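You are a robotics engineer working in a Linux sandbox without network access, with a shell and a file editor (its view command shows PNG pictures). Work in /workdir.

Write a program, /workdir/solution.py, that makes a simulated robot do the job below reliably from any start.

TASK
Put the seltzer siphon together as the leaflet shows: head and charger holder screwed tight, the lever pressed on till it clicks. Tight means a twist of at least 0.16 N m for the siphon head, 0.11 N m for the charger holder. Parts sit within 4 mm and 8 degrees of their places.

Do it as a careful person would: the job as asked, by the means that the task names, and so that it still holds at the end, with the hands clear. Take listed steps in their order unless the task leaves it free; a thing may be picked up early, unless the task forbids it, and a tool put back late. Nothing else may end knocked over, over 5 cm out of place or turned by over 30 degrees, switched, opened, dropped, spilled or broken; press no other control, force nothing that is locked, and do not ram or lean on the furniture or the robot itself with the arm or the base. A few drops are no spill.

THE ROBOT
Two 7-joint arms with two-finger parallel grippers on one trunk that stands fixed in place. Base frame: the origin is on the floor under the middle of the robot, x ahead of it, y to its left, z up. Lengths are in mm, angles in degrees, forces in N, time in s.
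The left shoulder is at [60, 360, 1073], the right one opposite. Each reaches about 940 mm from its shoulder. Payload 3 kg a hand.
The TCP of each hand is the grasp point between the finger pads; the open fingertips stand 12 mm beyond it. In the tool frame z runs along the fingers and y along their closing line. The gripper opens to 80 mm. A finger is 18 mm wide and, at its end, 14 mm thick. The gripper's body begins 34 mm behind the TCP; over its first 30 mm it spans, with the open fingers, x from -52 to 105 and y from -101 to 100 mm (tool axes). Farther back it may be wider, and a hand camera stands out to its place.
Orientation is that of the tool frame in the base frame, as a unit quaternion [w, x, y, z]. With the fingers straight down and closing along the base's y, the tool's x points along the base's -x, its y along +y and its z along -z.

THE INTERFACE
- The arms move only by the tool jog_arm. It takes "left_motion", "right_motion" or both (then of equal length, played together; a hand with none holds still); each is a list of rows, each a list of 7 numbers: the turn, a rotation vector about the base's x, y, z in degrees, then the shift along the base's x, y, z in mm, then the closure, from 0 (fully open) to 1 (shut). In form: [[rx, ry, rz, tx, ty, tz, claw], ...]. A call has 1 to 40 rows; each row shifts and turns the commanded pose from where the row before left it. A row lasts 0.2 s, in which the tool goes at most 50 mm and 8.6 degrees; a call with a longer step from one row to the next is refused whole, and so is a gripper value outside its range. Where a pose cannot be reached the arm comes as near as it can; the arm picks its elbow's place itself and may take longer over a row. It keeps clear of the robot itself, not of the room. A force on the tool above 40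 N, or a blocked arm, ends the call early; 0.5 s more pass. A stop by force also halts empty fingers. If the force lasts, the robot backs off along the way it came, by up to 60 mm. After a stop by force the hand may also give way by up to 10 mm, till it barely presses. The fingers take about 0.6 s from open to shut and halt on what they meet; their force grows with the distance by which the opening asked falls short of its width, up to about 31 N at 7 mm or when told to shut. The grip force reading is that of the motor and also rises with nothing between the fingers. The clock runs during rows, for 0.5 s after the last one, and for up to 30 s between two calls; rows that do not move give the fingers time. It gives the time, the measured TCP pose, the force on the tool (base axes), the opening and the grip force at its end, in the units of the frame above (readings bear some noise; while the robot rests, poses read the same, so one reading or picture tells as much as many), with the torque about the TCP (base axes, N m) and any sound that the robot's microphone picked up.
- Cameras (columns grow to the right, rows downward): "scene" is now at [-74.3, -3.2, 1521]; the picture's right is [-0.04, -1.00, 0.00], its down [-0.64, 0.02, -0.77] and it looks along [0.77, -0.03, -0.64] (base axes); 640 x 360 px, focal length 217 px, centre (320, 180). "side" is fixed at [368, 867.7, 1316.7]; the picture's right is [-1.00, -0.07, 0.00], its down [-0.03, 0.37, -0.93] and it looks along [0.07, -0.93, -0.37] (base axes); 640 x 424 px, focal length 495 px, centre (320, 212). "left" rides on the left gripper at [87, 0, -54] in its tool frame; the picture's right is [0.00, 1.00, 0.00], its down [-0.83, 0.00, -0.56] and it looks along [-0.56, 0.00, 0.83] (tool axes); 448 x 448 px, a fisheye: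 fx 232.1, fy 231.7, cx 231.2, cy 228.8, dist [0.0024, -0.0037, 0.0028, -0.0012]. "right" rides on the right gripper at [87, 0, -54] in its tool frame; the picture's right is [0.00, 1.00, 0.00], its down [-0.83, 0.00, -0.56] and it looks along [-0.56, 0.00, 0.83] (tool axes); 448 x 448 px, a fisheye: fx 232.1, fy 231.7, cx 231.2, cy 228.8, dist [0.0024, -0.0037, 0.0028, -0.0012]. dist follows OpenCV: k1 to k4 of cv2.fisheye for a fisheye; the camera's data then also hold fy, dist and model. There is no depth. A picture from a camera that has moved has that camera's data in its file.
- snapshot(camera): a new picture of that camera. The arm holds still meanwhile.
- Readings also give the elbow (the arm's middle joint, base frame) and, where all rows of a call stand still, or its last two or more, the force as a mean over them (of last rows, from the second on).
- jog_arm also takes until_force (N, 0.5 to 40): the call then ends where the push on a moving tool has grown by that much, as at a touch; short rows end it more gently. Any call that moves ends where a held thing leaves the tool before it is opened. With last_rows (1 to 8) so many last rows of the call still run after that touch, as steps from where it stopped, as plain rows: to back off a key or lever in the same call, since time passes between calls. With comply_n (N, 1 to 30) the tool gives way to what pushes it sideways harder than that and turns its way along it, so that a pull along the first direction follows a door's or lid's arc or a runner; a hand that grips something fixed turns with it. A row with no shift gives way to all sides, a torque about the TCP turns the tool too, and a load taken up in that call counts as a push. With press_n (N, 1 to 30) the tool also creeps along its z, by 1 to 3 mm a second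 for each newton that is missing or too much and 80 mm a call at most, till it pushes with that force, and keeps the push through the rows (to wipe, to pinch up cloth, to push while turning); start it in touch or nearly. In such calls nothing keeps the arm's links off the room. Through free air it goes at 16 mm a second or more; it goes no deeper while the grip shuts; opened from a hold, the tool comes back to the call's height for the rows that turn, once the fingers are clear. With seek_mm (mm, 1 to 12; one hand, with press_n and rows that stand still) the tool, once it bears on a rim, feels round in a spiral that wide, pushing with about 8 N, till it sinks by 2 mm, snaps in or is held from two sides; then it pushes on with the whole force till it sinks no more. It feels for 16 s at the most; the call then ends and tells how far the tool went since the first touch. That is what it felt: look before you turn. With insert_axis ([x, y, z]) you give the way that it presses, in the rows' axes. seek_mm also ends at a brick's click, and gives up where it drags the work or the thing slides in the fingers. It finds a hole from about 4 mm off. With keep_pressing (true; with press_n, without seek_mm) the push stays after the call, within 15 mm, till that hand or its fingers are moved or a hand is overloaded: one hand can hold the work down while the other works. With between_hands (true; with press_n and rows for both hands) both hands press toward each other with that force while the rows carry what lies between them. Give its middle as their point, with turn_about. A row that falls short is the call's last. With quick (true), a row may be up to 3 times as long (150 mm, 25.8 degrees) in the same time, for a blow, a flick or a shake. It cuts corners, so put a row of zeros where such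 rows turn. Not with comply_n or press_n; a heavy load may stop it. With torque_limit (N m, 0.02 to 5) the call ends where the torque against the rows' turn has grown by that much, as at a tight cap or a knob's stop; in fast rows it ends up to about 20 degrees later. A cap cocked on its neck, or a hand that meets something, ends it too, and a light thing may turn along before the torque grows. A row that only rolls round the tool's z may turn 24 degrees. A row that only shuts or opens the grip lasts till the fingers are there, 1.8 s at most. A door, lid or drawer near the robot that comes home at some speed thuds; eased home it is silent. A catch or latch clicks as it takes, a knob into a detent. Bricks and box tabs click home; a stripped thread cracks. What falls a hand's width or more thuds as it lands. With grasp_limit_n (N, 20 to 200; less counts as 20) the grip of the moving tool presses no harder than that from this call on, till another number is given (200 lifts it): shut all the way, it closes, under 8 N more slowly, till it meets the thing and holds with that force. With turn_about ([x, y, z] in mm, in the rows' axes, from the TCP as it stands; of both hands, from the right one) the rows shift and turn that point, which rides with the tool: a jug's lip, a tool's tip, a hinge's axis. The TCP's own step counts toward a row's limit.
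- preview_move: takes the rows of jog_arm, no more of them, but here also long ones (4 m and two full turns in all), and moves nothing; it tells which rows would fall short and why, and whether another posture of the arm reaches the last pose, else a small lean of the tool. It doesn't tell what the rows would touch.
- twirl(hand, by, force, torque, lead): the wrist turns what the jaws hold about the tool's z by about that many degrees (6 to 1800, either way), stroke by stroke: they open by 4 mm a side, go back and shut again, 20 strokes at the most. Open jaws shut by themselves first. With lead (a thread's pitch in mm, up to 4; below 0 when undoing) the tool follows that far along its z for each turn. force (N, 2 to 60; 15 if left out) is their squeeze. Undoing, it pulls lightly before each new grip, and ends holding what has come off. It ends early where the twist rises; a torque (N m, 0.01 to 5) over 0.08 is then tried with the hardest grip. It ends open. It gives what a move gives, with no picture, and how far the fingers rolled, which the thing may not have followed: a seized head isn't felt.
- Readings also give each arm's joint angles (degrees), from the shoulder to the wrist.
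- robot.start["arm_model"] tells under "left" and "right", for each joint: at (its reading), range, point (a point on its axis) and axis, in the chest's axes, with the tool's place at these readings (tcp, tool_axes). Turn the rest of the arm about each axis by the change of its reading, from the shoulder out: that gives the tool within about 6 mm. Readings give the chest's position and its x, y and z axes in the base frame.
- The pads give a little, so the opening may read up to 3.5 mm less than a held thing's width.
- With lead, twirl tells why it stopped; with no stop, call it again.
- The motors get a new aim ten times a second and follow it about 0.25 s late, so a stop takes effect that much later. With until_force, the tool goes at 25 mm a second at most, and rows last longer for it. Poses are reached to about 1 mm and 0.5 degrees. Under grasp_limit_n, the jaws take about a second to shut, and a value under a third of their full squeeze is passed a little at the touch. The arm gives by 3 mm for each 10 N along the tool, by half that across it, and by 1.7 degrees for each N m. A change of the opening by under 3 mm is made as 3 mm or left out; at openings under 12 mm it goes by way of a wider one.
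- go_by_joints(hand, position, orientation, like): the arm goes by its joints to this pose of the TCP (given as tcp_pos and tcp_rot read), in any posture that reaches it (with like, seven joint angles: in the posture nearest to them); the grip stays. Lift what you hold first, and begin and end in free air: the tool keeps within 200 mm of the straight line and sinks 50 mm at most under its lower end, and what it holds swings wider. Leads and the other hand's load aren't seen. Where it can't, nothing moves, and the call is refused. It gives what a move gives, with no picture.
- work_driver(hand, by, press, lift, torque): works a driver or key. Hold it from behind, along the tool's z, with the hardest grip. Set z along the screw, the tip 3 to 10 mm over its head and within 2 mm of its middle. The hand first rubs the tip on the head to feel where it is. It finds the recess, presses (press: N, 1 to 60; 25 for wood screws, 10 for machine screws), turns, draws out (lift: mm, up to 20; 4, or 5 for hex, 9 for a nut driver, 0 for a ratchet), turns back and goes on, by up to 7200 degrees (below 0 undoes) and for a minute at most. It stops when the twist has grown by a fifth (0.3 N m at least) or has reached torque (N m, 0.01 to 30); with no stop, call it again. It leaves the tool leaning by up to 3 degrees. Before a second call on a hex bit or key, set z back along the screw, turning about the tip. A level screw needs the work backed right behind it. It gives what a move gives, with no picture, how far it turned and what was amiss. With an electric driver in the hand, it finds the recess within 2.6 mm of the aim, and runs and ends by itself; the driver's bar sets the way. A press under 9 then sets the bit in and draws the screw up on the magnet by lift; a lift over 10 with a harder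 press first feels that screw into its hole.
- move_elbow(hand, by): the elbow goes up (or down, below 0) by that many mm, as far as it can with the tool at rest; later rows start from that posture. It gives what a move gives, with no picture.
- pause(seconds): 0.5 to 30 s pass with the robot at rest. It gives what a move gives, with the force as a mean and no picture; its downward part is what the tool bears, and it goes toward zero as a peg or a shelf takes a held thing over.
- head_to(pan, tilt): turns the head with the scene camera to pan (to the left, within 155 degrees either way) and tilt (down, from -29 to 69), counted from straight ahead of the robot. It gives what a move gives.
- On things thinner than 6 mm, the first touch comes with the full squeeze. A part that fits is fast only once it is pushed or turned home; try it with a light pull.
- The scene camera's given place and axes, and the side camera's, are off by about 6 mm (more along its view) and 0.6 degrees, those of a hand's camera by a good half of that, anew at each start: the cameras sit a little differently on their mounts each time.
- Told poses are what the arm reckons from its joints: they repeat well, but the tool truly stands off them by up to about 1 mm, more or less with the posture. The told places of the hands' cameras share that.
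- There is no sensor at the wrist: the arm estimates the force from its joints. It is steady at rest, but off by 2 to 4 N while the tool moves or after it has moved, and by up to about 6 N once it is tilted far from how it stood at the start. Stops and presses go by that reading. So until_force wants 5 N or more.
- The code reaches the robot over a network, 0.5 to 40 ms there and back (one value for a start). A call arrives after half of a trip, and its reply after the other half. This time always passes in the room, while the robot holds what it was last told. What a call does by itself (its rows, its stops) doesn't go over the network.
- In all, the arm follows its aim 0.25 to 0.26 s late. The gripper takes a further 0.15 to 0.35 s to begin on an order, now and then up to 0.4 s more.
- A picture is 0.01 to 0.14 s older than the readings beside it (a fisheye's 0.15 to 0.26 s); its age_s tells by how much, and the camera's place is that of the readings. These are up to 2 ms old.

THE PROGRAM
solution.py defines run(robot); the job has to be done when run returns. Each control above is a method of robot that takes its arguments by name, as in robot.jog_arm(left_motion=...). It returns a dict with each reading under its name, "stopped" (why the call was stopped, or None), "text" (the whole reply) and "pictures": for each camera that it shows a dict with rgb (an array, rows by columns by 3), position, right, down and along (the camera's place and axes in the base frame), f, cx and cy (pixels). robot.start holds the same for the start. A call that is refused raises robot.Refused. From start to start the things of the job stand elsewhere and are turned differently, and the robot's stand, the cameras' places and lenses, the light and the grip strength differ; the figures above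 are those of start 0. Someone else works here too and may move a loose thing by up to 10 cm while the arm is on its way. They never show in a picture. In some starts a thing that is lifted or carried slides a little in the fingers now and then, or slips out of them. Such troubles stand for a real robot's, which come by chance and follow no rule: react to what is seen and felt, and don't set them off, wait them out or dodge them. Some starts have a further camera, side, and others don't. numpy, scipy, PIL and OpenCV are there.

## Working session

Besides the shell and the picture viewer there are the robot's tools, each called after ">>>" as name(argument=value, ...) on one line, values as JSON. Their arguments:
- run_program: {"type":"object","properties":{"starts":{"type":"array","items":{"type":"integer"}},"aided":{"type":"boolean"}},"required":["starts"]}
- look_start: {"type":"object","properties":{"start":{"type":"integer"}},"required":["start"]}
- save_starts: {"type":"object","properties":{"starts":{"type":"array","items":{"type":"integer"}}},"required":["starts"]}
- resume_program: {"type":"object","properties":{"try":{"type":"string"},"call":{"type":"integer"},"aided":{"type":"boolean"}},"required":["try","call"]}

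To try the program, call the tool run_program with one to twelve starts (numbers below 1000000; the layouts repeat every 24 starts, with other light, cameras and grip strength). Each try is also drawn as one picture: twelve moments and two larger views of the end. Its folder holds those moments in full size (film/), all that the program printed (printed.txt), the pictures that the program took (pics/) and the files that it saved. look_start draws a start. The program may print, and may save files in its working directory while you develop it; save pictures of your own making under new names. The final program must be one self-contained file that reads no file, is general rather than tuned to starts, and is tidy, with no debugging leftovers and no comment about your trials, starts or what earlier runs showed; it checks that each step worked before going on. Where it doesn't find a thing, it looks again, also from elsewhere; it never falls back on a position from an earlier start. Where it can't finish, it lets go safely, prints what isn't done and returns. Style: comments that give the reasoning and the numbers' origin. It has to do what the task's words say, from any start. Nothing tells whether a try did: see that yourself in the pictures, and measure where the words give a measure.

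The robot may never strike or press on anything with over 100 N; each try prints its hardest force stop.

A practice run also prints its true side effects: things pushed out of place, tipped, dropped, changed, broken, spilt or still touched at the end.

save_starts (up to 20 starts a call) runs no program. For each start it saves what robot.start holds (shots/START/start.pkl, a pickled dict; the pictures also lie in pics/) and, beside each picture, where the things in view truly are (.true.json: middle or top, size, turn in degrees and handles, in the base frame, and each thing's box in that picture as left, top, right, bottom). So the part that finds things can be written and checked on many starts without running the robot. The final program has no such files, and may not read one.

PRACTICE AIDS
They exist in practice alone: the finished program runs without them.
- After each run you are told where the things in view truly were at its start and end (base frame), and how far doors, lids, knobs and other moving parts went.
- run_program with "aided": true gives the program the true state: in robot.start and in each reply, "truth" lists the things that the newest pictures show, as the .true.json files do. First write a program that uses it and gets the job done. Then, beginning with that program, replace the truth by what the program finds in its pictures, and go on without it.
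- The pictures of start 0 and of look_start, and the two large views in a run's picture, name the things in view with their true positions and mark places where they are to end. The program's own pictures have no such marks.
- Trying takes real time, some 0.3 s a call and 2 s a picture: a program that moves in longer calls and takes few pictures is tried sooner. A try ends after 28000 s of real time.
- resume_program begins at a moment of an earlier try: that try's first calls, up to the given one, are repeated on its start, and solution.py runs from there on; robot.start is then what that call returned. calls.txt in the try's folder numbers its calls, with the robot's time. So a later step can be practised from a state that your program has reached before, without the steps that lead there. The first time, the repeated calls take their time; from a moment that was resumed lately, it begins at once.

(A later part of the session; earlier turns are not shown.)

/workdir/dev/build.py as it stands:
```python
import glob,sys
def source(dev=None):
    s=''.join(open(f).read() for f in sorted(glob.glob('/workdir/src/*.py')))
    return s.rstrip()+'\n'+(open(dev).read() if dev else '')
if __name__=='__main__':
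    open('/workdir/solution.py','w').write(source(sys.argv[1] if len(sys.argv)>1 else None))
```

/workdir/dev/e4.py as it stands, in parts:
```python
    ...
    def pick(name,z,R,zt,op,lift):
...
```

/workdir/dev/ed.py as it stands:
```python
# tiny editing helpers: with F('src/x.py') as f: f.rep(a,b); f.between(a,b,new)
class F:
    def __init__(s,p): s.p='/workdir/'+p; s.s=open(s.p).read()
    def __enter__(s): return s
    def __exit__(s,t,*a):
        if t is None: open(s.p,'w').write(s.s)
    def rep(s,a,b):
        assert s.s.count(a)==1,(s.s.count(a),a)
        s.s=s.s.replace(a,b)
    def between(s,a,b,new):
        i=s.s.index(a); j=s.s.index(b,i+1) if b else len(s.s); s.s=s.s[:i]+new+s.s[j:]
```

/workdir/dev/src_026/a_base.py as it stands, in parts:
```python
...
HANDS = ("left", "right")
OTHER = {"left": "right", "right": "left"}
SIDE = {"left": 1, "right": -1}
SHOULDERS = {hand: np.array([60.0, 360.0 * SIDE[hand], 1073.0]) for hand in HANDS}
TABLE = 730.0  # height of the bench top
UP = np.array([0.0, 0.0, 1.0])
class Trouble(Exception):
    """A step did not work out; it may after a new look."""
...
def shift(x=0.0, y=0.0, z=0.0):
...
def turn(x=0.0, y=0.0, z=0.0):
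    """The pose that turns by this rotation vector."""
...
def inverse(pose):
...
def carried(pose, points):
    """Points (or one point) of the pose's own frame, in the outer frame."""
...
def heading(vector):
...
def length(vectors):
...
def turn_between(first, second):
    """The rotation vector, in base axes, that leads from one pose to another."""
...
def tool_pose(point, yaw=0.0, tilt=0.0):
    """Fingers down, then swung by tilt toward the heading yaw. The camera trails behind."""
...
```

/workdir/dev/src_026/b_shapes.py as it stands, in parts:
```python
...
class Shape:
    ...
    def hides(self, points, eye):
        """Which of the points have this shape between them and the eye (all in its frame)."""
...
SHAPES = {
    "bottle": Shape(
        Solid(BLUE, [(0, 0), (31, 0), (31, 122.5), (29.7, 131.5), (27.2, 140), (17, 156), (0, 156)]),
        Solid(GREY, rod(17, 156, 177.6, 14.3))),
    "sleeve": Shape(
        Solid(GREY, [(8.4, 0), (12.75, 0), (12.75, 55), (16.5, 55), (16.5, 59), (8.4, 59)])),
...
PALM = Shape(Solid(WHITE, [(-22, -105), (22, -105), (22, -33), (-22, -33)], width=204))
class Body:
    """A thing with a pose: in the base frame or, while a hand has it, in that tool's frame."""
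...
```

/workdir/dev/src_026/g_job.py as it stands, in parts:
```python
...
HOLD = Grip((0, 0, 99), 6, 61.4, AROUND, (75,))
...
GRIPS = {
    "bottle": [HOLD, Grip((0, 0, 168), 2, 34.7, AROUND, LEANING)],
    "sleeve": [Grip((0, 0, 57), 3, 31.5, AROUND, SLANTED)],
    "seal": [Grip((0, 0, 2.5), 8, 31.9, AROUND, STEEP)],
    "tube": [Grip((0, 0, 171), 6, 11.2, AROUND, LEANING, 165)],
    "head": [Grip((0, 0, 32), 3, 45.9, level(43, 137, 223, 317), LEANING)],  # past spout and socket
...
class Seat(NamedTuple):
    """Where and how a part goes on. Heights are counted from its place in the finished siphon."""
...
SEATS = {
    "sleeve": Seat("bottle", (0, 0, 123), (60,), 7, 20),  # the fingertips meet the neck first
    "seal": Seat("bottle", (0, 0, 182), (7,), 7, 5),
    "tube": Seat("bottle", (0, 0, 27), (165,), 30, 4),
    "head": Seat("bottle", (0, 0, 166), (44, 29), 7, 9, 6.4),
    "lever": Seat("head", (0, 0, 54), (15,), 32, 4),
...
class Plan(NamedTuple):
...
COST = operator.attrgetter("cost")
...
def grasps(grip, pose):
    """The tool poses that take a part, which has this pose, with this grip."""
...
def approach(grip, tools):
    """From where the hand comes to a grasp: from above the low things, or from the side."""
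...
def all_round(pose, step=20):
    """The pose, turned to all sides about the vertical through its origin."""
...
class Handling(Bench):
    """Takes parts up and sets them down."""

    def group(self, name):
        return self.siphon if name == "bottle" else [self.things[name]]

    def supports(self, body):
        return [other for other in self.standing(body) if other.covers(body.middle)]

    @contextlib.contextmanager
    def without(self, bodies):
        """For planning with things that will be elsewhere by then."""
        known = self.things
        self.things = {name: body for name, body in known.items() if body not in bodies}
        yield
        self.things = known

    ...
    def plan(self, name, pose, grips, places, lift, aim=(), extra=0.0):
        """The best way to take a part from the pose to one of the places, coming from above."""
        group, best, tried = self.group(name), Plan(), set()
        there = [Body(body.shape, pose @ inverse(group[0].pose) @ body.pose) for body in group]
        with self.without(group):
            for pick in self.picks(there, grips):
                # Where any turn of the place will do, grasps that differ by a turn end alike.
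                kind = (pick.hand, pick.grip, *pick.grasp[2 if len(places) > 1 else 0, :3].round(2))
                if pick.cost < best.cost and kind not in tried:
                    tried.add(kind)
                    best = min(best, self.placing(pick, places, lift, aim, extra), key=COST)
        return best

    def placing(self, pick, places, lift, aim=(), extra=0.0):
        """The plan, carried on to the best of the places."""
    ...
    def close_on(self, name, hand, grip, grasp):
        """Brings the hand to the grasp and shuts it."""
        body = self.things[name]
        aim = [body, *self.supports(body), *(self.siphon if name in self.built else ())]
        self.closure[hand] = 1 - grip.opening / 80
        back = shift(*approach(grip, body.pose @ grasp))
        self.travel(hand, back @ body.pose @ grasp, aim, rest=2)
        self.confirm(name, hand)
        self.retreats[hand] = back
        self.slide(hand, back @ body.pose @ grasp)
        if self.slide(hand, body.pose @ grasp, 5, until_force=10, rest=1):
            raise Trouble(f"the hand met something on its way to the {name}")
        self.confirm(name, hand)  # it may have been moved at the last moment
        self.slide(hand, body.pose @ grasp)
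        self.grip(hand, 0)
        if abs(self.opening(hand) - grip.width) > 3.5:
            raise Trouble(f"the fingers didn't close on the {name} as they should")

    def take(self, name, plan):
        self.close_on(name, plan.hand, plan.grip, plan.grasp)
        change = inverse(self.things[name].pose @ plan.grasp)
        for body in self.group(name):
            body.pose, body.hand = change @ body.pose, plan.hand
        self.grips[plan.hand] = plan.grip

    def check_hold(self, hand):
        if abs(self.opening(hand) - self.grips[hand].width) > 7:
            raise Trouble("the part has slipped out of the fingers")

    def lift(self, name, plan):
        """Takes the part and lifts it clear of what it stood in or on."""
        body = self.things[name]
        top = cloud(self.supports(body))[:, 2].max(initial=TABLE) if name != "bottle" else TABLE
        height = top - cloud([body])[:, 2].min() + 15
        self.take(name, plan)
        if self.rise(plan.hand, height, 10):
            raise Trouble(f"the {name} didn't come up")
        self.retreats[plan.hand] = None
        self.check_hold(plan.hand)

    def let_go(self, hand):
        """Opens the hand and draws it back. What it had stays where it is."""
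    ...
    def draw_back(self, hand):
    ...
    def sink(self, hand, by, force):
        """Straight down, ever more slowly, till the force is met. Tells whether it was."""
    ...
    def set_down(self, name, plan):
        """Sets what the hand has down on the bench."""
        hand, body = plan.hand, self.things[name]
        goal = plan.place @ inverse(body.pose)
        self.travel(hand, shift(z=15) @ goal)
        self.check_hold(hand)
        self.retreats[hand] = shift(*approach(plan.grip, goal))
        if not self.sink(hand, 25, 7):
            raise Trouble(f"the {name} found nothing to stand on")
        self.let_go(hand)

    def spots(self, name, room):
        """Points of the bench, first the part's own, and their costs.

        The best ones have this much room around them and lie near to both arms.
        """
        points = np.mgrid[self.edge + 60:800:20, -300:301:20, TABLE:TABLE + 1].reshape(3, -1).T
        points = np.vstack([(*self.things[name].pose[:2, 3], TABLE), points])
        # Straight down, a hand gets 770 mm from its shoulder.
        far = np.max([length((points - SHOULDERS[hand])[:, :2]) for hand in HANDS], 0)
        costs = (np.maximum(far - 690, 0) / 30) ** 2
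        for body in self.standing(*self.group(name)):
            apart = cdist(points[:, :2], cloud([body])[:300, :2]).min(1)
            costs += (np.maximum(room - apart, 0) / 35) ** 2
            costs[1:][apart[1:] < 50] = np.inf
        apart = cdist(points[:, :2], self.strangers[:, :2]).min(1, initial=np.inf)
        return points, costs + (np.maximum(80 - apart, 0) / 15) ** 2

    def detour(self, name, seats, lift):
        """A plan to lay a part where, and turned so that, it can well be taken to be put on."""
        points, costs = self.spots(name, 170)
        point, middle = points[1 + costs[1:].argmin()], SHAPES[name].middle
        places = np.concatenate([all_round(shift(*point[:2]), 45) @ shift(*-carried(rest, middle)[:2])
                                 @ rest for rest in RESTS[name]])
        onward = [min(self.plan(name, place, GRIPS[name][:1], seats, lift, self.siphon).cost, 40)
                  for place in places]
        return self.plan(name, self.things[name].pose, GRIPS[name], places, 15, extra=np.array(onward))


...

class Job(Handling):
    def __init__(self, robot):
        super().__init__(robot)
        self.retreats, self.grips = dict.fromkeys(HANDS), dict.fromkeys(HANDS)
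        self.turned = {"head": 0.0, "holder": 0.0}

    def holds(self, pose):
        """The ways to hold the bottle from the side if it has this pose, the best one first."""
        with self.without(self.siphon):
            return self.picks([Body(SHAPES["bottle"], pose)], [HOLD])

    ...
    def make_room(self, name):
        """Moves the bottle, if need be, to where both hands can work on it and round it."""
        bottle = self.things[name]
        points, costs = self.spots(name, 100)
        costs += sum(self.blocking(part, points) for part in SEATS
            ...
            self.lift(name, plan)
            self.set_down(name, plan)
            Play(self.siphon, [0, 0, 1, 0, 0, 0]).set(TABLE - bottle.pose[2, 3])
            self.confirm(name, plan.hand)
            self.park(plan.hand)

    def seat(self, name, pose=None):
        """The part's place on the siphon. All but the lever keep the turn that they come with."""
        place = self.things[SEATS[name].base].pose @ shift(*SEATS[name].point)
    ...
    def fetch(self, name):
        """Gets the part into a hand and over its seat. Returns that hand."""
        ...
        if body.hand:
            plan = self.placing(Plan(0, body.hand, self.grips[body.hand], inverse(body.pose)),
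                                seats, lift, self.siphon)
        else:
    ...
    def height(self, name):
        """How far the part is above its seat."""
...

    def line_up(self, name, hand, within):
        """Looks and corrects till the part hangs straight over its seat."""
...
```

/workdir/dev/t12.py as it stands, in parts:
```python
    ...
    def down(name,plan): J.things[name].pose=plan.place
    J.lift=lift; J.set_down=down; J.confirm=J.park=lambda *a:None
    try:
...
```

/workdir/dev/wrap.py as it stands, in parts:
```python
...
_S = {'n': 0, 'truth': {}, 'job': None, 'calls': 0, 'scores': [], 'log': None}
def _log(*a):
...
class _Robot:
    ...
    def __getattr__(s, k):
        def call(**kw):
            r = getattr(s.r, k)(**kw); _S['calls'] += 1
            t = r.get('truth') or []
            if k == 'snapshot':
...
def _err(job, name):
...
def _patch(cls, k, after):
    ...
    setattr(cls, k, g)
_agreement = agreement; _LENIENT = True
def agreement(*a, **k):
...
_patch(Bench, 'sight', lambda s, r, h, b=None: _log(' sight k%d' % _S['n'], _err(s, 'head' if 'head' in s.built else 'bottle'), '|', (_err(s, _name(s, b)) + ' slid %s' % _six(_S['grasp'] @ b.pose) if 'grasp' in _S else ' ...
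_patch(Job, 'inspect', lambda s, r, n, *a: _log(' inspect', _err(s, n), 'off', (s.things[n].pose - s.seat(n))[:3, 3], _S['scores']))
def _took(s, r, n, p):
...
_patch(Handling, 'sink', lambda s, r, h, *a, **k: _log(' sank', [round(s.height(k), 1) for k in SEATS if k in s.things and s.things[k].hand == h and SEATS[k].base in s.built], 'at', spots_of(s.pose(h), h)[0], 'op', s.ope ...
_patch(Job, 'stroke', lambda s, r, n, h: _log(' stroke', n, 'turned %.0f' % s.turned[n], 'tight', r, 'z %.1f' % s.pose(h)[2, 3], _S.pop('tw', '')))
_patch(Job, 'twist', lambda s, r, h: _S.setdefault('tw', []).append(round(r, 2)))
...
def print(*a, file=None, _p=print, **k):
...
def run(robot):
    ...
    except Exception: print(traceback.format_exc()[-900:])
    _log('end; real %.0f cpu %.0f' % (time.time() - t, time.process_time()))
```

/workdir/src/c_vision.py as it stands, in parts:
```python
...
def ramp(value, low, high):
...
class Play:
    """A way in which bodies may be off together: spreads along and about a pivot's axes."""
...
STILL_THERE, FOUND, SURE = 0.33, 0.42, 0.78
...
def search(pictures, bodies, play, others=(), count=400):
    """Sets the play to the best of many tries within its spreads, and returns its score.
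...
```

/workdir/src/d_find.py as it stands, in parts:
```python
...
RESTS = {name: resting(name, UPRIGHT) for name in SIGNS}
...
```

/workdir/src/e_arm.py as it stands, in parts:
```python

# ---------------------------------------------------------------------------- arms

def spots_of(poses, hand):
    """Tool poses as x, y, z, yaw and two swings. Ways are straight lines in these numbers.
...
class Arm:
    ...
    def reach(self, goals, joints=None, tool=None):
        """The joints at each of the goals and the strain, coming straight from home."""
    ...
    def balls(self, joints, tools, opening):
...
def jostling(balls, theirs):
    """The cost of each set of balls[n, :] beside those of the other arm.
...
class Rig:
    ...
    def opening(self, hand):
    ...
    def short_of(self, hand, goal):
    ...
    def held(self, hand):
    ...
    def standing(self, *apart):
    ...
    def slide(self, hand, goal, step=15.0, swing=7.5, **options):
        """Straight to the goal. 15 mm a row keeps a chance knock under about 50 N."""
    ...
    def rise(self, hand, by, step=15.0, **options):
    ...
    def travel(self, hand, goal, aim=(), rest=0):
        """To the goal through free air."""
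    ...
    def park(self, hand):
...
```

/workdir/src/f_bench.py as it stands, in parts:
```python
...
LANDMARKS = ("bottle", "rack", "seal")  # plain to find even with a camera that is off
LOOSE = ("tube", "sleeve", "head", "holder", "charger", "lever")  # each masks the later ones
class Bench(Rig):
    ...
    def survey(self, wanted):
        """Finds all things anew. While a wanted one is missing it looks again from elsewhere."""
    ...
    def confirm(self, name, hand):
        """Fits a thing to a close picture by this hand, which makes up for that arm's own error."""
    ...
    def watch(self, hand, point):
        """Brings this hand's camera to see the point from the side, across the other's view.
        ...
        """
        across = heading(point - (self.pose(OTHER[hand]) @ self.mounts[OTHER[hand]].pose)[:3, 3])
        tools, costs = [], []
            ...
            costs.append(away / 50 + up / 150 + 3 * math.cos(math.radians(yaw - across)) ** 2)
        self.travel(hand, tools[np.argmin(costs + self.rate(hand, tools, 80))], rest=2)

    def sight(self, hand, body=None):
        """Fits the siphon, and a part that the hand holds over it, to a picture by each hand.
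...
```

```bash
cd /workdir/dev && python3 - <<'E'
from ed import F
with F('src/f_bench.py') as f:
    f.between('''        across = heading(''','''        self.travel(hand, tools[np.argmin''','''        theirs = self.pose(OTHER[hand])
        across = heading(point - (theirs @ self.mounts[OTHER[hand]].pose)[:3, 3])
        tools, costs = [], []
        for yaw, away, up, tilt in itertools.product(
                -SIDE[hand] * np.arange(-20, 150, 20), (260, 330), (50, 110, 170), (25, 45)):
            eye = point + carried(turn(z=yaw), (-away, 0, up))
            tools.append(tool_pose(eye, yaw, tilt) @ shift(*-self.mounts[hand].pose[:3, 3]))
            hidden = PALM.hides(carried(inverse(theirs), [point + 20 * UP]),
                                carried(inverse(theirs), eye))[0]
            # Edges show best against the bench; the room behind may be as dark as a part.
            behind = point + (point - eye) * (point[2] - TABLE) / up
            on_bench = self.edge + 30 < behind[0] < 1000 and abs(behind[1]) < 600
            costs.append(away / 50 + up / 300 + 3 * math.cos(math.radians(yaw - across)) ** 2
                         + 3 * hidden - 1.2 * on_bench)
        self.closure[hand] = 0.0
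''')
with F('src/g_job.py') as f:
    f.rep('''    "tube": Seat("bottle", (0, 0, 27), (165,), 30, 4),''','''    "tube": Seat("seal", (0, 0, -155), (165,), 30, 4),''')
    f.rep('''    """Takes parts up and sets them down."""

''','''    """Takes parts up and sets them down."""

    def __init__(self, robot):
        super().__init__(robot)
        # For each hand: the move that gets it clear of what it is at, and how it grips.
        self.retreats, self.grips = dict.fromkeys(HANDS), dict.fromkeys(HANDS)

''')
    f.rep('''                if pick.cost < best.cost and kind not in tried:''','''                if pick.cost < best.cost and kind not in tried and not self.held(pick.hand):''')
    f.between('''        self.confirm(name, hand)  # it may''','''    def take(''','''        if name not in self.built:
            self.confirm(name, hand)  # a loose part may be moved up to the last moment
        self.slide(hand, body.pose @ grasp)
        if self.short_of(hand, body.pose @ grasp) > 3:
            raise Trouble(f"the {hand} hand can't get to the {name}")
        self.grip(hand, 0)
        if abs(self.opening(hand) - grip.width) > 2.8:
            raise Trouble(f"the fingers didn't close on the {name} as they should")

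''')
    f.between('''    def check_hold(''','''    def lift(''','''    def has_hold(self, hand):
        return bool(self.held(hand)) and self.opening(hand) > 3

    def check_hold(self, hand):
        if not self.has_hold(hand):
            raise Trouble("the part has slipped out of the fingers")

''')
    f.between('''        self.let_go(hand)

    def spots(''','''        """Points of the bench''','''        self.let_go(hand)
        self.rest_on_bench(name)

    def rest_on_bench(self, name):
        """Takes a thing that was let go to have settled into the nearest of its ways to rest."""
        pose = self.things[name].pose
        rest = max(RESTS[name], key=lambda each: each[2, :3] @ pose[2, :3])
        rest = turn(z=turn_between(rest, pose)[2]) @ rest
        change = shift(*(pose - rest)[:2, 3]) @ rest @ inverse(pose)
        for body in self.group(name):
            body.pose = change @ body.pose

    def spots(self, name, room):
''')
    f.rep('''        costs = (np.maximum(far - 690, 0) / 30) ** 2
''','''        costs = (np.maximum(far - 690, 0) / 30) ** 2 + ramp(points[:, 0] - self.edge, 120, 60)
''')
    f.between('''    def detour(''','''# ------''','''    def lay_bys(self, name):
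        """Places where a thing may be laid down: those at the best spot, then at two others."""
        points, costs = (each[1:] for each in self.spots(name, 170))
        for _ in range(3):
            point = points[costs.argmin()]
            costs[length(points - point) < 120] = np.inf
            yield np.concatenate([all_round(shift(*point[:2]), 45)
                                  @ shift(*-carried(rest, SHAPES[name].middle)[:2]) @ rest
                                  for rest in RESTS[name]])

    def detour(self, name, seats, lift):
        """A plan to lay a part where, and turned so that, it can well be taken to be put on."""
        best = Plan()
        for places in self.lay_bys(name):
            onward = [self.plan(name, place, GRIPS[name][:1], seats, lift, self.siphon).cost
                      for place in places]
            best = min(best, self.plan(name, self.things[name].pose, GRIPS[name], places, 15,
                                       extra=np.minimum(onward, 40)), key=COST)
            if best.cost < 20:
                break
        return best

    def holding(self, name):
        """The start of a plan for a thing that a hand has already."""
        body = self.things[name]
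        return Plan(0, body.hand, self.grips[body.hand], inverse(body.pose))

    def put_aside(self, name):
        plan = min((self.placing(self.holding(name), places, 15) for places in self.lay_bys(name)),
                   key=COST)
        if plan.cost == np.inf:
            raise Trouble(f"there is no room to lay the {name} down")
        self.set_down(name, plan)


''')
    f.between('''class Job(Handling):''','''    def holds(''','''THREAD = 720.0  # both threads take two turns
TIGHT = 0.26  # N m: the larger of the twists asked for, and 0.1 for the reading's error
PECKS = ((0, 0), (1.3, 0), (-0.7, 1.1), (-0.7, -1.1))  # the fits leave about 1 mm of play


class Job(Handling):
    def __init__(self, robot):
        super().__init__(robot)
        self.turned = {"head": 0.0, "holder": 0.0}
        self.stand = None  # where the bottle was last known to have room

''')
    f.between('''            Play(self.siphon, [0, 0, 1, 0, 0, 0])''','''    def seat(''','''            self.confirm(name, plan.hand)
            self.park(plan.hand)
        self.stand = bottle.middle

''')
    f.rep('''            plan = self.placing(Plan(0, body.hand, self.grips[body.hand], inverse(body.pose)),
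                                seats, lift, self.siphon)''','''            plan = self.placing(self.holding(name), seats, lift, self.siphon)''')
    f.between('''    def line_up(''',None,'''    def line_up(self, name, hand, within, aside=(0, 0)):
        """Looks and corrects till the part hangs straight over its seat."""
        body = self.things[name]
        for looks in range(5):
            self.check_hold(hand)
            self.sight(hand, body)
            pose = self.pose(hand) @ body.pose
            goal = shift(*aside, self.height(name)) @ self.seat(name, pose)
            if self.slide(hand, goal @ inverse(body.pose), 5, 2):
                break
            if length(goal[:3, 3] - pose[:3, 3]) < within + 0.3 * looks:
                return
        raise Trouble(f"the {name} can't be lined up")

    def insert(self, name, hand, aside):
        """Lines the part up and lowers it. Tells whether it got down to its seat."""
        seat = SEATS[name]
        for stop in seat.stops:
            self.line_up(name, hand, 5)
            by = stop - self.height(name)
            if abs(by) > 1 and self.rise(hand, by, 4, until_force=8, rest=2):
                return False
        self.line_up(name, hand, 1, aside)
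        # The arm gives by 0.6 mm for each newton, so it aims that much lower.
        self.sink(hand, self.height(name) + 0.6 * seat.push + 3, seat.push)
        return self.height(name) < seat.let_go

    def bring(self, name):
        """Takes the part to its seat and lets go of it. Returns the hand, which is above it."""
        hand, body = self.fetch(name), self.things[name]
        self.watch(OTHER[hand], self.seat(name)[:3, 3] + SEATS[name].stops[0] * UP)
        above, self.heard = self.pose(hand), ""
        for aside in PECKS:
            try:
                if self.insert(name, hand, aside):
                    break
            finally:
                self.retreats[hand] = shift(z=(above - self.pose(hand))[2, 3])
            self.draw_back(hand)
        else:
            raise Trouble(f"the {name} doesn't go down to its seat")
        self.retreats[hand] = shift(z=45)
        self.let_go(hand)
        body.pose = shift(z=SEATS[name].rest) @ self.seat(name, body.pose)
        return hand

    def press_lever(self, hand):
        """Presses on the hub with shut fingertips, for a catch too stiff for the pads' hold."""
        lever = self.things["lever"]
        tools = all_round(tool_pose(carried(lever.pose, (0, 0, lever.shape.high[2] + 12 + 12))))
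        self.closure[hand] = 1.0
        self.travel(hand, tools[length(turn_between(self.pose(hand), tools)).argmin()],
                    [lever, *self.siphon], rest=2)
        self.retreats[hand] = shift(z=35)
        self.sink(hand, 12 + 0.6 * 34 + 3, 34)
        self.draw_back(hand)
        self.grip(hand, 80)

    def sits(self, name, pictures, height=0.0):
        """Whether the pictures show the part on its seat, at this height."""
        body, others, point = self.things[name], self.standing(), GRIPS[name][0].point
        search(pictures, lambda _: [body], Play([body], [2, 2, 4, 0, 0, 0]), others)
        fit(pictures, [body], [Play([body], [2, 2, 2, 1, 1, 3], shift(*carried(body.pose, point)))],
            others, (3, 2))
        due = shift(z=height) @ self.seat(name, body.pose)
        off = carried(body.pose, point) - carried(due, point)
        if (agreement(pictures, body, others) < STILL_THERE or length(off) > 3.6
                or length(turn_between(due, body.pose)) > 7):
            return False
        # A fit holds a part more exactly than a picture tells. Only the seal lies loose.
        body.pose = shift(*off[:2]) @ due if name == "seal" else due
        return True

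    def view(self, name):
        """Pictures of the part's seat from two sides."""
        for hand in HANDS:
            self.watch(hand, carried(self.seat(name), GRIPS[name][0].point))
        return self.sight("left")

    def put(self, name):
        body, rest = self.things[name], SEATS[name].rest
        there = not body.hand and length((body.pose - self.seat(name))[:3, 3]) < rest + 6
        if not (there and self.sits(name, self.view(name), rest)):
            self.park_both()
            hand = self.bring(name)
            if name == "lever" and not self.clicked:
                self.press_lever(hand)
            if not self.sits(name, self.sight(hand), rest):
                raise Trouble(f"the {name} doesn't sit in its place")
        if name == "lever" and not self.clicked:
            raise Trouble("the lever didn't click")
        self.built.append(name)
        for hidden in {"head": ("sleeve", "seal", "tube"), "holder": ("charger",)}.get(name, ()):
            del self.things[hidden]

    @property
    def clicked(self):
        return "snap" in self.heard or "click" in self.heard

    def screw(self, name):
        """One hand holds the bottle and the other turns the part, stroke by stroke."""
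        grip = GRIPS[name][0]._replace(tilts=(0,))
        if name == "holder":  # the fingers go round above the lever
            grip = grip._replace(point=(0, 0, 47))
        hold = min((plan._replace(cost=plan.cost + self.elbow_room(name, grip, plan))
                    for plan in self.holds(self.things["bottle"].pose)), key=COST, default=Plan())
        if hold.cost == np.inf:
            raise Trouble("the bottle can't be held where it stands")
        self.close_on("bottle", hold.hand, HOLD, hold.grasp)
        if not any(self.stroke(name, OTHER[hold.hand], grip) for _ in range(7)):
            raise Trouble(f"the {name} doesn't get tight")
        self.park(OTHER[hold.hand])
        self.let_go(hold.hand)

    def stroke_poses(self, name, hand, grip):
        """The tool's poses along the clockwise stroke that suits the wrist's span best."""
        pose = self.things[name].pose
        tools = grasps(grip, pose)
        middle = heading(pose[:3, 3] - SHOULDERS[hand]) - 45 * SIDE[hand]
        first = tools[abs(spots_of(tools, hand)[:, 3] - middle - 95).argmin()]
        return np.array([first @ turn(z=by) for by in np.linspace(0, 190, 7)])

    def elbow_room(self, name, grip, hold):
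        """The cost of turning the part beside an arm that holds the bottle in this way."""
        arm, tool = self.arms[hold.hand], self.things["bottle"].pose @ hold.grasp
        theirs = arm.balls(arm.reach(tool[None])[0][0], tool, HOLD.width)
        arm = self.arms[OTHER[hold.hand]]
        tools = self.stroke_poses(name, arm.hand, grip)
        joints, strain = arm.reach(tools)
        return (strain + jostling(arm.balls(joints, tools, grip.opening), theirs)).max()

    def twist(self, hand):
        """The twist between the two hands, counted against clockwise turning."""
        return (self.now[hand + "_moment"][2] - self.now[OTHER[hand] + "_moment"][2]) / 2

    def roll(self, name, hand, by, step, **options):
        """Turns the gripped part clockwise, by step a row. Returns why it stopped."""
        before, body = self.pose(hand), self.things[name]
        stopped = self.slide(hand, before @ turn(z=by), swing=step, **options)
        done = -turn_between(before, self.pose(hand))[2]
        self.turned[name] += done
        lead = min(done / THREAD * SEATS[name].rest, self.height(name))
        body.pose = body.pose @ turn(z=-done) @ shift(z=-lead)
        return stopped

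    def stroke(self, name, hand, grip):
        """Grips the part, turns it by 190 degrees at most and lets go. Tells whether it's tight."""
        first = self.stroke_poses(name, hand, grip)[0]
        self.close_on(name, hand, grip, inverse(self.things[name].pose) @ first)
        idle = borne = self.twist(hand)
        for _ in range(2):
            # The stop comes 0.25 s late, so the end of the thread is met slowly.
            step = 6 if self.turned[name] + 95 < THREAD - 45 else 2.4
            if self.roll(name, hand, 95, step, press_n=4, torque_limit=0.42):
                for _ in range(6):  # a stop takes the load off, and may be the reading's noise
                    self.roll(name, hand, 1.5, 1, rest=2)
                    borne = self.twist(hand)
                    if borne - idle > TIGHT + 0.1:
                        break
                break
        if borne == idle:
            self.rise(hand, 2)  # takes the push off, or the hand would drop as it opens
        self.grip(hand, grip.opening)
        # The reading's error depends on the posture, so the twist is what goes on letting go.
        tight = min(borne - idle, borne - self.twist(hand)) > TIGHT
        self.draw_back(hand)
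        return tight

    def check(self, name):
        """Looks the siphon over from two sides: nothing may stand proud or askew."""
        pictures = self.view(name)
        for part in self.built[1:]:
            if part in self.things and not self.sits(part, pictures):
                raise Trouble(f"the {part} doesn't sit in its place")

    def free_hands(self, name):
        """Draws both hands back, the upper one first. One that carries a part keeps it."""
        for hand in sorted(HANDS, key=lambda each: -self.pose(each)[2, 3]):
            load = [each for each in ("bottle", name) if self.things.get(each) in self.held(hand)]
            if self.has_hold(hand):
                self.draw_back(hand)
                if "bottle" in load:
                    self.put_aside("bottle")
            else:
                self.retreats[hand] = (shift(*approach(self.grips[hand], self.pose(hand)))
                                       if load and self.retreats[hand] is None
                                       else self.retreats[hand])
                self.let_go(hand)
                if "bottle" in load:
                    self.rest_on_bench("bottle")
                elif load:
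                    del self.things[name]
        self.park_both()

    def recover(self, name):
        """Gets the hands clear and looks at the bench anew."""
        self.free_hands(name)
        missing = self.survey([name] if self.calibrated else LANDMARKS + LOOSE)
        if "bottle" in missing:
            raise Trouble("the bottle is nowhere to be seen")
        if name in missing:
            # From above, a part that has fallen into its seat is hard to tell.
            self.things[name] = Body(SHAPES[name], shift(z=SEATS[name].rest) @ self.seat(name))
            if not self.sits(name, self.view(name), SEATS[name].rest):
                del self.things[name]
                raise Trouble(f"the {name} is nowhere to be seen")
        if self.stand is not None and length(self.things["bottle"].middle - self.stand) > 15:
            self.make_room("bottle")

    def attempt(self, step, name):
        """Tries a step up to five times, with a new look after each trouble."""
        for tries in range(5):
            try:
                if tries or not self.calibrated:
                    self.recover(name)
                self.park_both()
                step(self, name)
                return True
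            except (Trouble, self.robot.Refused) as trouble:
                print(f"{name}: {trouble}")
        return False

    def leave(self, name):
        """Lays down what a hand still has and takes both hands away."""
        try:
            self.free_hands(name)
            if name in self.things and self.things[name].hand:
                self.put_aside(name)
                self.park_both()
        except (Trouble, self.robot.Refused) as trouble:
            print(f"The hands aren't clear: {trouble}")


STEPS = {
    "stand the body in the clear": (Job.make_room, "bottle"),
    "put the sleeve in": (Job.put, "sleeve"),
    "lay the seal on": (Job.put, "seal"),
    "push the riser tube in": (Job.put, "tube"),
    "set the head on": (Job.put, "head"),
    "screw the head tight": (Job.screw, "head"),
    "press the lever on": (Job.put, "lever"),
    "put the charger in": (Job.put, "charger"),
    "set the holder on": (Job.put, "holder"),
    "screw the holder tight": (Job.screw, "holder"),
    "see that all sits in its place": (Job.check, "lever"),
}


def run(robot):
    job, to_do = Job(robot), list(STEPS)
    while to_do and job.attempt(*STEPS[to_do[0]]):
        to_do.pop(0)
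    job.leave(STEPS[to_do[0]][1] if to_do else "bottle")
    print("Not done: " + "; ".join(to_do) if to_do else "The siphon is put together.")
''')
with F('src/e_arm.py') as f:
    f.s=f.s.rstrip('\n')+'''

    def park_both(self):
        """The hand that is nearer its home goes first, which makes way for the other."""
        for hand in sorted(HANDS, key=lambda each: self.short_of(each, self.arms[each].home)):
            self.park(hand)
'''
with F('dev/wrap.py') as f:
    f.rep("_LENIENT = True","_LENIENT = False")
    f.rep("""            r = getattr(s.r, k)(**kw); _S['calls'] += 1
""","""            if _S['calls'] > 900: raise RuntimeError('dev cap')
            r = getattr(s.r, k)(**kw); _S['calls'] += 1
            if 'time' in r: print(_S['calls'], k, *['%s %s' % (n, r[n]) for n in r if n[:4] in ('left', 'righ', 'time', 'hear')], file=_S.setdefault('reads', open('reads.txt', 'a')), flush=True)
""")
    f.rep("_patch(Job, 'inspect', lambda s, r, n, *a: _log(' inspect', _err(s, n), 'off', (s.things[n].pose - s.seat(n))[:3, 3], _S['scores']))",
      """_fit = fit
def fit(pictures, bodies, *a, **k):
    _fit(pictures, bodies, *a, **k)
    if bodies: _S['fitted'] = bodies[0].pose
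_patch(Job, 'sits', lambda s, r, n, *a: _log(' inspect', _err(s, n), r, 'off', carried(_S['fitted'], GRIPS[n][0].point) - carried(s.seat(n), GRIPS[n][0].point), 'turn %.1f' % length(turn_between(_S['fitted'], s.seat(n, _S['fitted']))), _S['scores']))""")
    f.rep("lambda s, r, n, h: _log(' stroke'","lambda s, r, n, h, g: _log(' stroke'")
    f.rep("    _log('end; real","    _log('final', {k: (t['centre'], t['yaw'], t['tilt']) for k, t in _S['truth'].items()})\n    _log('end; real")
E
sed -i 's/J.confirm=J.park=/J.confirm=J.park=J.park_both=/' t12.py; ./par.sh t12.py | cut -c1-250
```

```text
0 8s [bottle r30/0->[650.  80.]] sle l2/24 sea r0/0 tub l0/12 hea r0/0 hold['r17'] lev r0/0 cha l1/24 INF [holder r11/24->[ 630. -100.]] hol r5/35 hold['r17']
2 2s sle l2/24 sea l0/0 tub l1/24 hea r1/12 hold['l17'] lev r2/24 cha r0/0 hol r5/35 hold['r17']
4 3s [bottle r17/0->[585. 120.]] sle l2/24 sea r0/12 tub l1/12 hea r0/0 hold['l17'] lev r0/0 cha r0/0 hol r5/35 hold['r17']
6 3s [bottle r29/12->[634. 180.]] sle l2/24 sea l0/0 tub l0/12 hea r1/12 hold['l17'] lev l2/24 cha r0/0 hol r8/24 hold['r17']
8 7s [bottle r28/0->[649. -40.]] sle l2/12 sea l2/12 tub l0/12 hea r0/0 hold['l17'] lev r2/24 cha l0/12 INF [holder r9/24->[649. 208.]] hol l7/24 hold['l17']
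10 3s [bottle r26/0->[643. 100.]] sle l3/35 sea r1/12 tub l3/35 hea r0/0 hold['r17'] INF [lever r1/12->[ 658. -115.]] lev r0/0 cha r0/12 hol r5/45 hold['r17']
12 2s sle l2/24 sea l0/0 tub l1/12 hea r1/12 hold['l17'] lev r1/12 cha l0/0 hol r11/24 hold['l17']
14 8s [bottle l25/0->[ 621. -140.]] sle l2/24 sea l0/0 tub l0/12 hea r0/0 hold['r17'] lev r5/24 cha l1/24 l22/12 [holder l5/0->[592.  60.]] hol l5/35 hold['l17']
16 3s [bottle r22/0->[585. -20.]] sle l2/12 sea l0/0 tub l0/0 hea r1/12 hold['r17'] lev r0/0 cha l1/12 hol r5/35 hold['r17']
18 7s [bottle r24/0->[650.  60.]] sle l2/24 sea l0/0 tub l0/12 hea r0/0 hold['r17'] lev r0/0 cha r2/24 r84/12 [holder r6/12->[ 622. -120.]] hol r5/35 hold['r17']
20 3s [bottle l18/0->[650.  80.]] sle l2/24 sea r0/0 tub l0/0 hea r1/12 hold['l17'] lev r1/0 cha r0/0 hol r8/24 hold['l17']
22 8s [bottle r19/0->[627. 100.]] sle l2/24 sea r0/0 tub l1/24 hea r0/0 hold['l17'] lev r0/0 cha r0/0 r51/0 [holder r6/12->[647. -80.]] hol l5/35 hold['r17']
1 3s [bottle l20/0->[607. -80.]] sle l2/24 sea l0/0 tub l0/12 hea r0/0 hold['r17'] INF [lever r2/24->[592. 145.]] lev r0/0 cha r0/12 hol r8/24 hold['r17']
3 2s sle l2/24 sea r0/0 tub l0/0 hea r0/0 hold['l17'] lev r0/0 cha r2/24 hol r5/45 hold['l17']
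5 3s sle l2/24 sea r0/12 tub l1/12 hea r1/12 hold['r17'] INF [lever l1/0->[ 629. -140.]] lev l0/12 cha r2/24 hol r5/35 hold['l17']
7 11s [bottle r19/0->[ 620. -100.]] sle l2/24 sea l0/0 tub l0/12 hea r0/0 hold['r17'] lev r0/0 cha l0/12 INF [holder r6/12->[600. 160.]] hol l5/35 hold['l17']
9 3s [bottle r23/0->[613. 160.]] sle l2/24 sea r0/0 tub l1/24 hea r0/0 hold['r17'] lev r4/0 cha r0/0 hol r5/45 hold['r17']
11 3s [bottle r15/0->[629. -40.]] sle l2/24 sea r0/0 tub r0/12 hea r0/0 hold['l17'] lev r0/0 cha r0/0 hol r5/45 hold['l17']
13 8s [bottle r22/0->[ 596. -120.]] sle l2/24 sea l0/0 tub l0/0 hea r0/0 hold['r17'] lev l4/12 cha l0/0 r83/12 [holder r5/12->[576. 120.]] hol l5/35 hold['r17']
15 3s [bottle l23/0->[605.   0.]] sle l2/24 sea l0/0 tub l0/0 hea r0/0 hold['r17'] INF [lever r0/0->[ 605. -159.]] lev r0/0 cha r0/12 hol l6/35 hold['r17']
17 3s [bottle l21/0->[650. -60.]] sle l2/24 sea r0/12 tub r0/12 hea r0/0 hold['l17'] lev r3/12 cha l0/12 hol r5/35 hold['l17']
19 8s [bottle r22/0->[595. 120.]] sle l2/24 sea r0/0 tub l0/12 hea r0/0 hold['l17'] lev l0/12 cha r0/0 INF [holder r6/24->[ 615. -120.]] hol r5/35 hold['r17']
21 9s [bottle r35/0->[708. -80.]] sle l2/24 sea l0/0 tub l0/12 hea r1/0 hold['l17'] INF [lever l4/12->[628. 101.]] lev r0/0 cha l3/35 r24/12 [holder r7/24->[648.  60.]] hol r5/45 hold['l17']
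23 2s [bottle r30/0->[645. 160.]] sle l2/12 sea r0/12 tub l0/0 hea r1/12 hold['l17'] lev r1/12 cha r0/0 hol r6/35 hold['l17']
```

```bash
cd /workdir/dev && python3 - <<'E'
from ed import F
with F('src/g_job.py') as f:
    f.rep("if tries or not self.calibrated:","if tries or name not in self.things:")
E
cd .. && python3 dev/build.py dev/wrap.py && python3 -m pyflakes solution.py 2>/dev/null | head; python3 -c "import solution"
```

```text
(no output)
```

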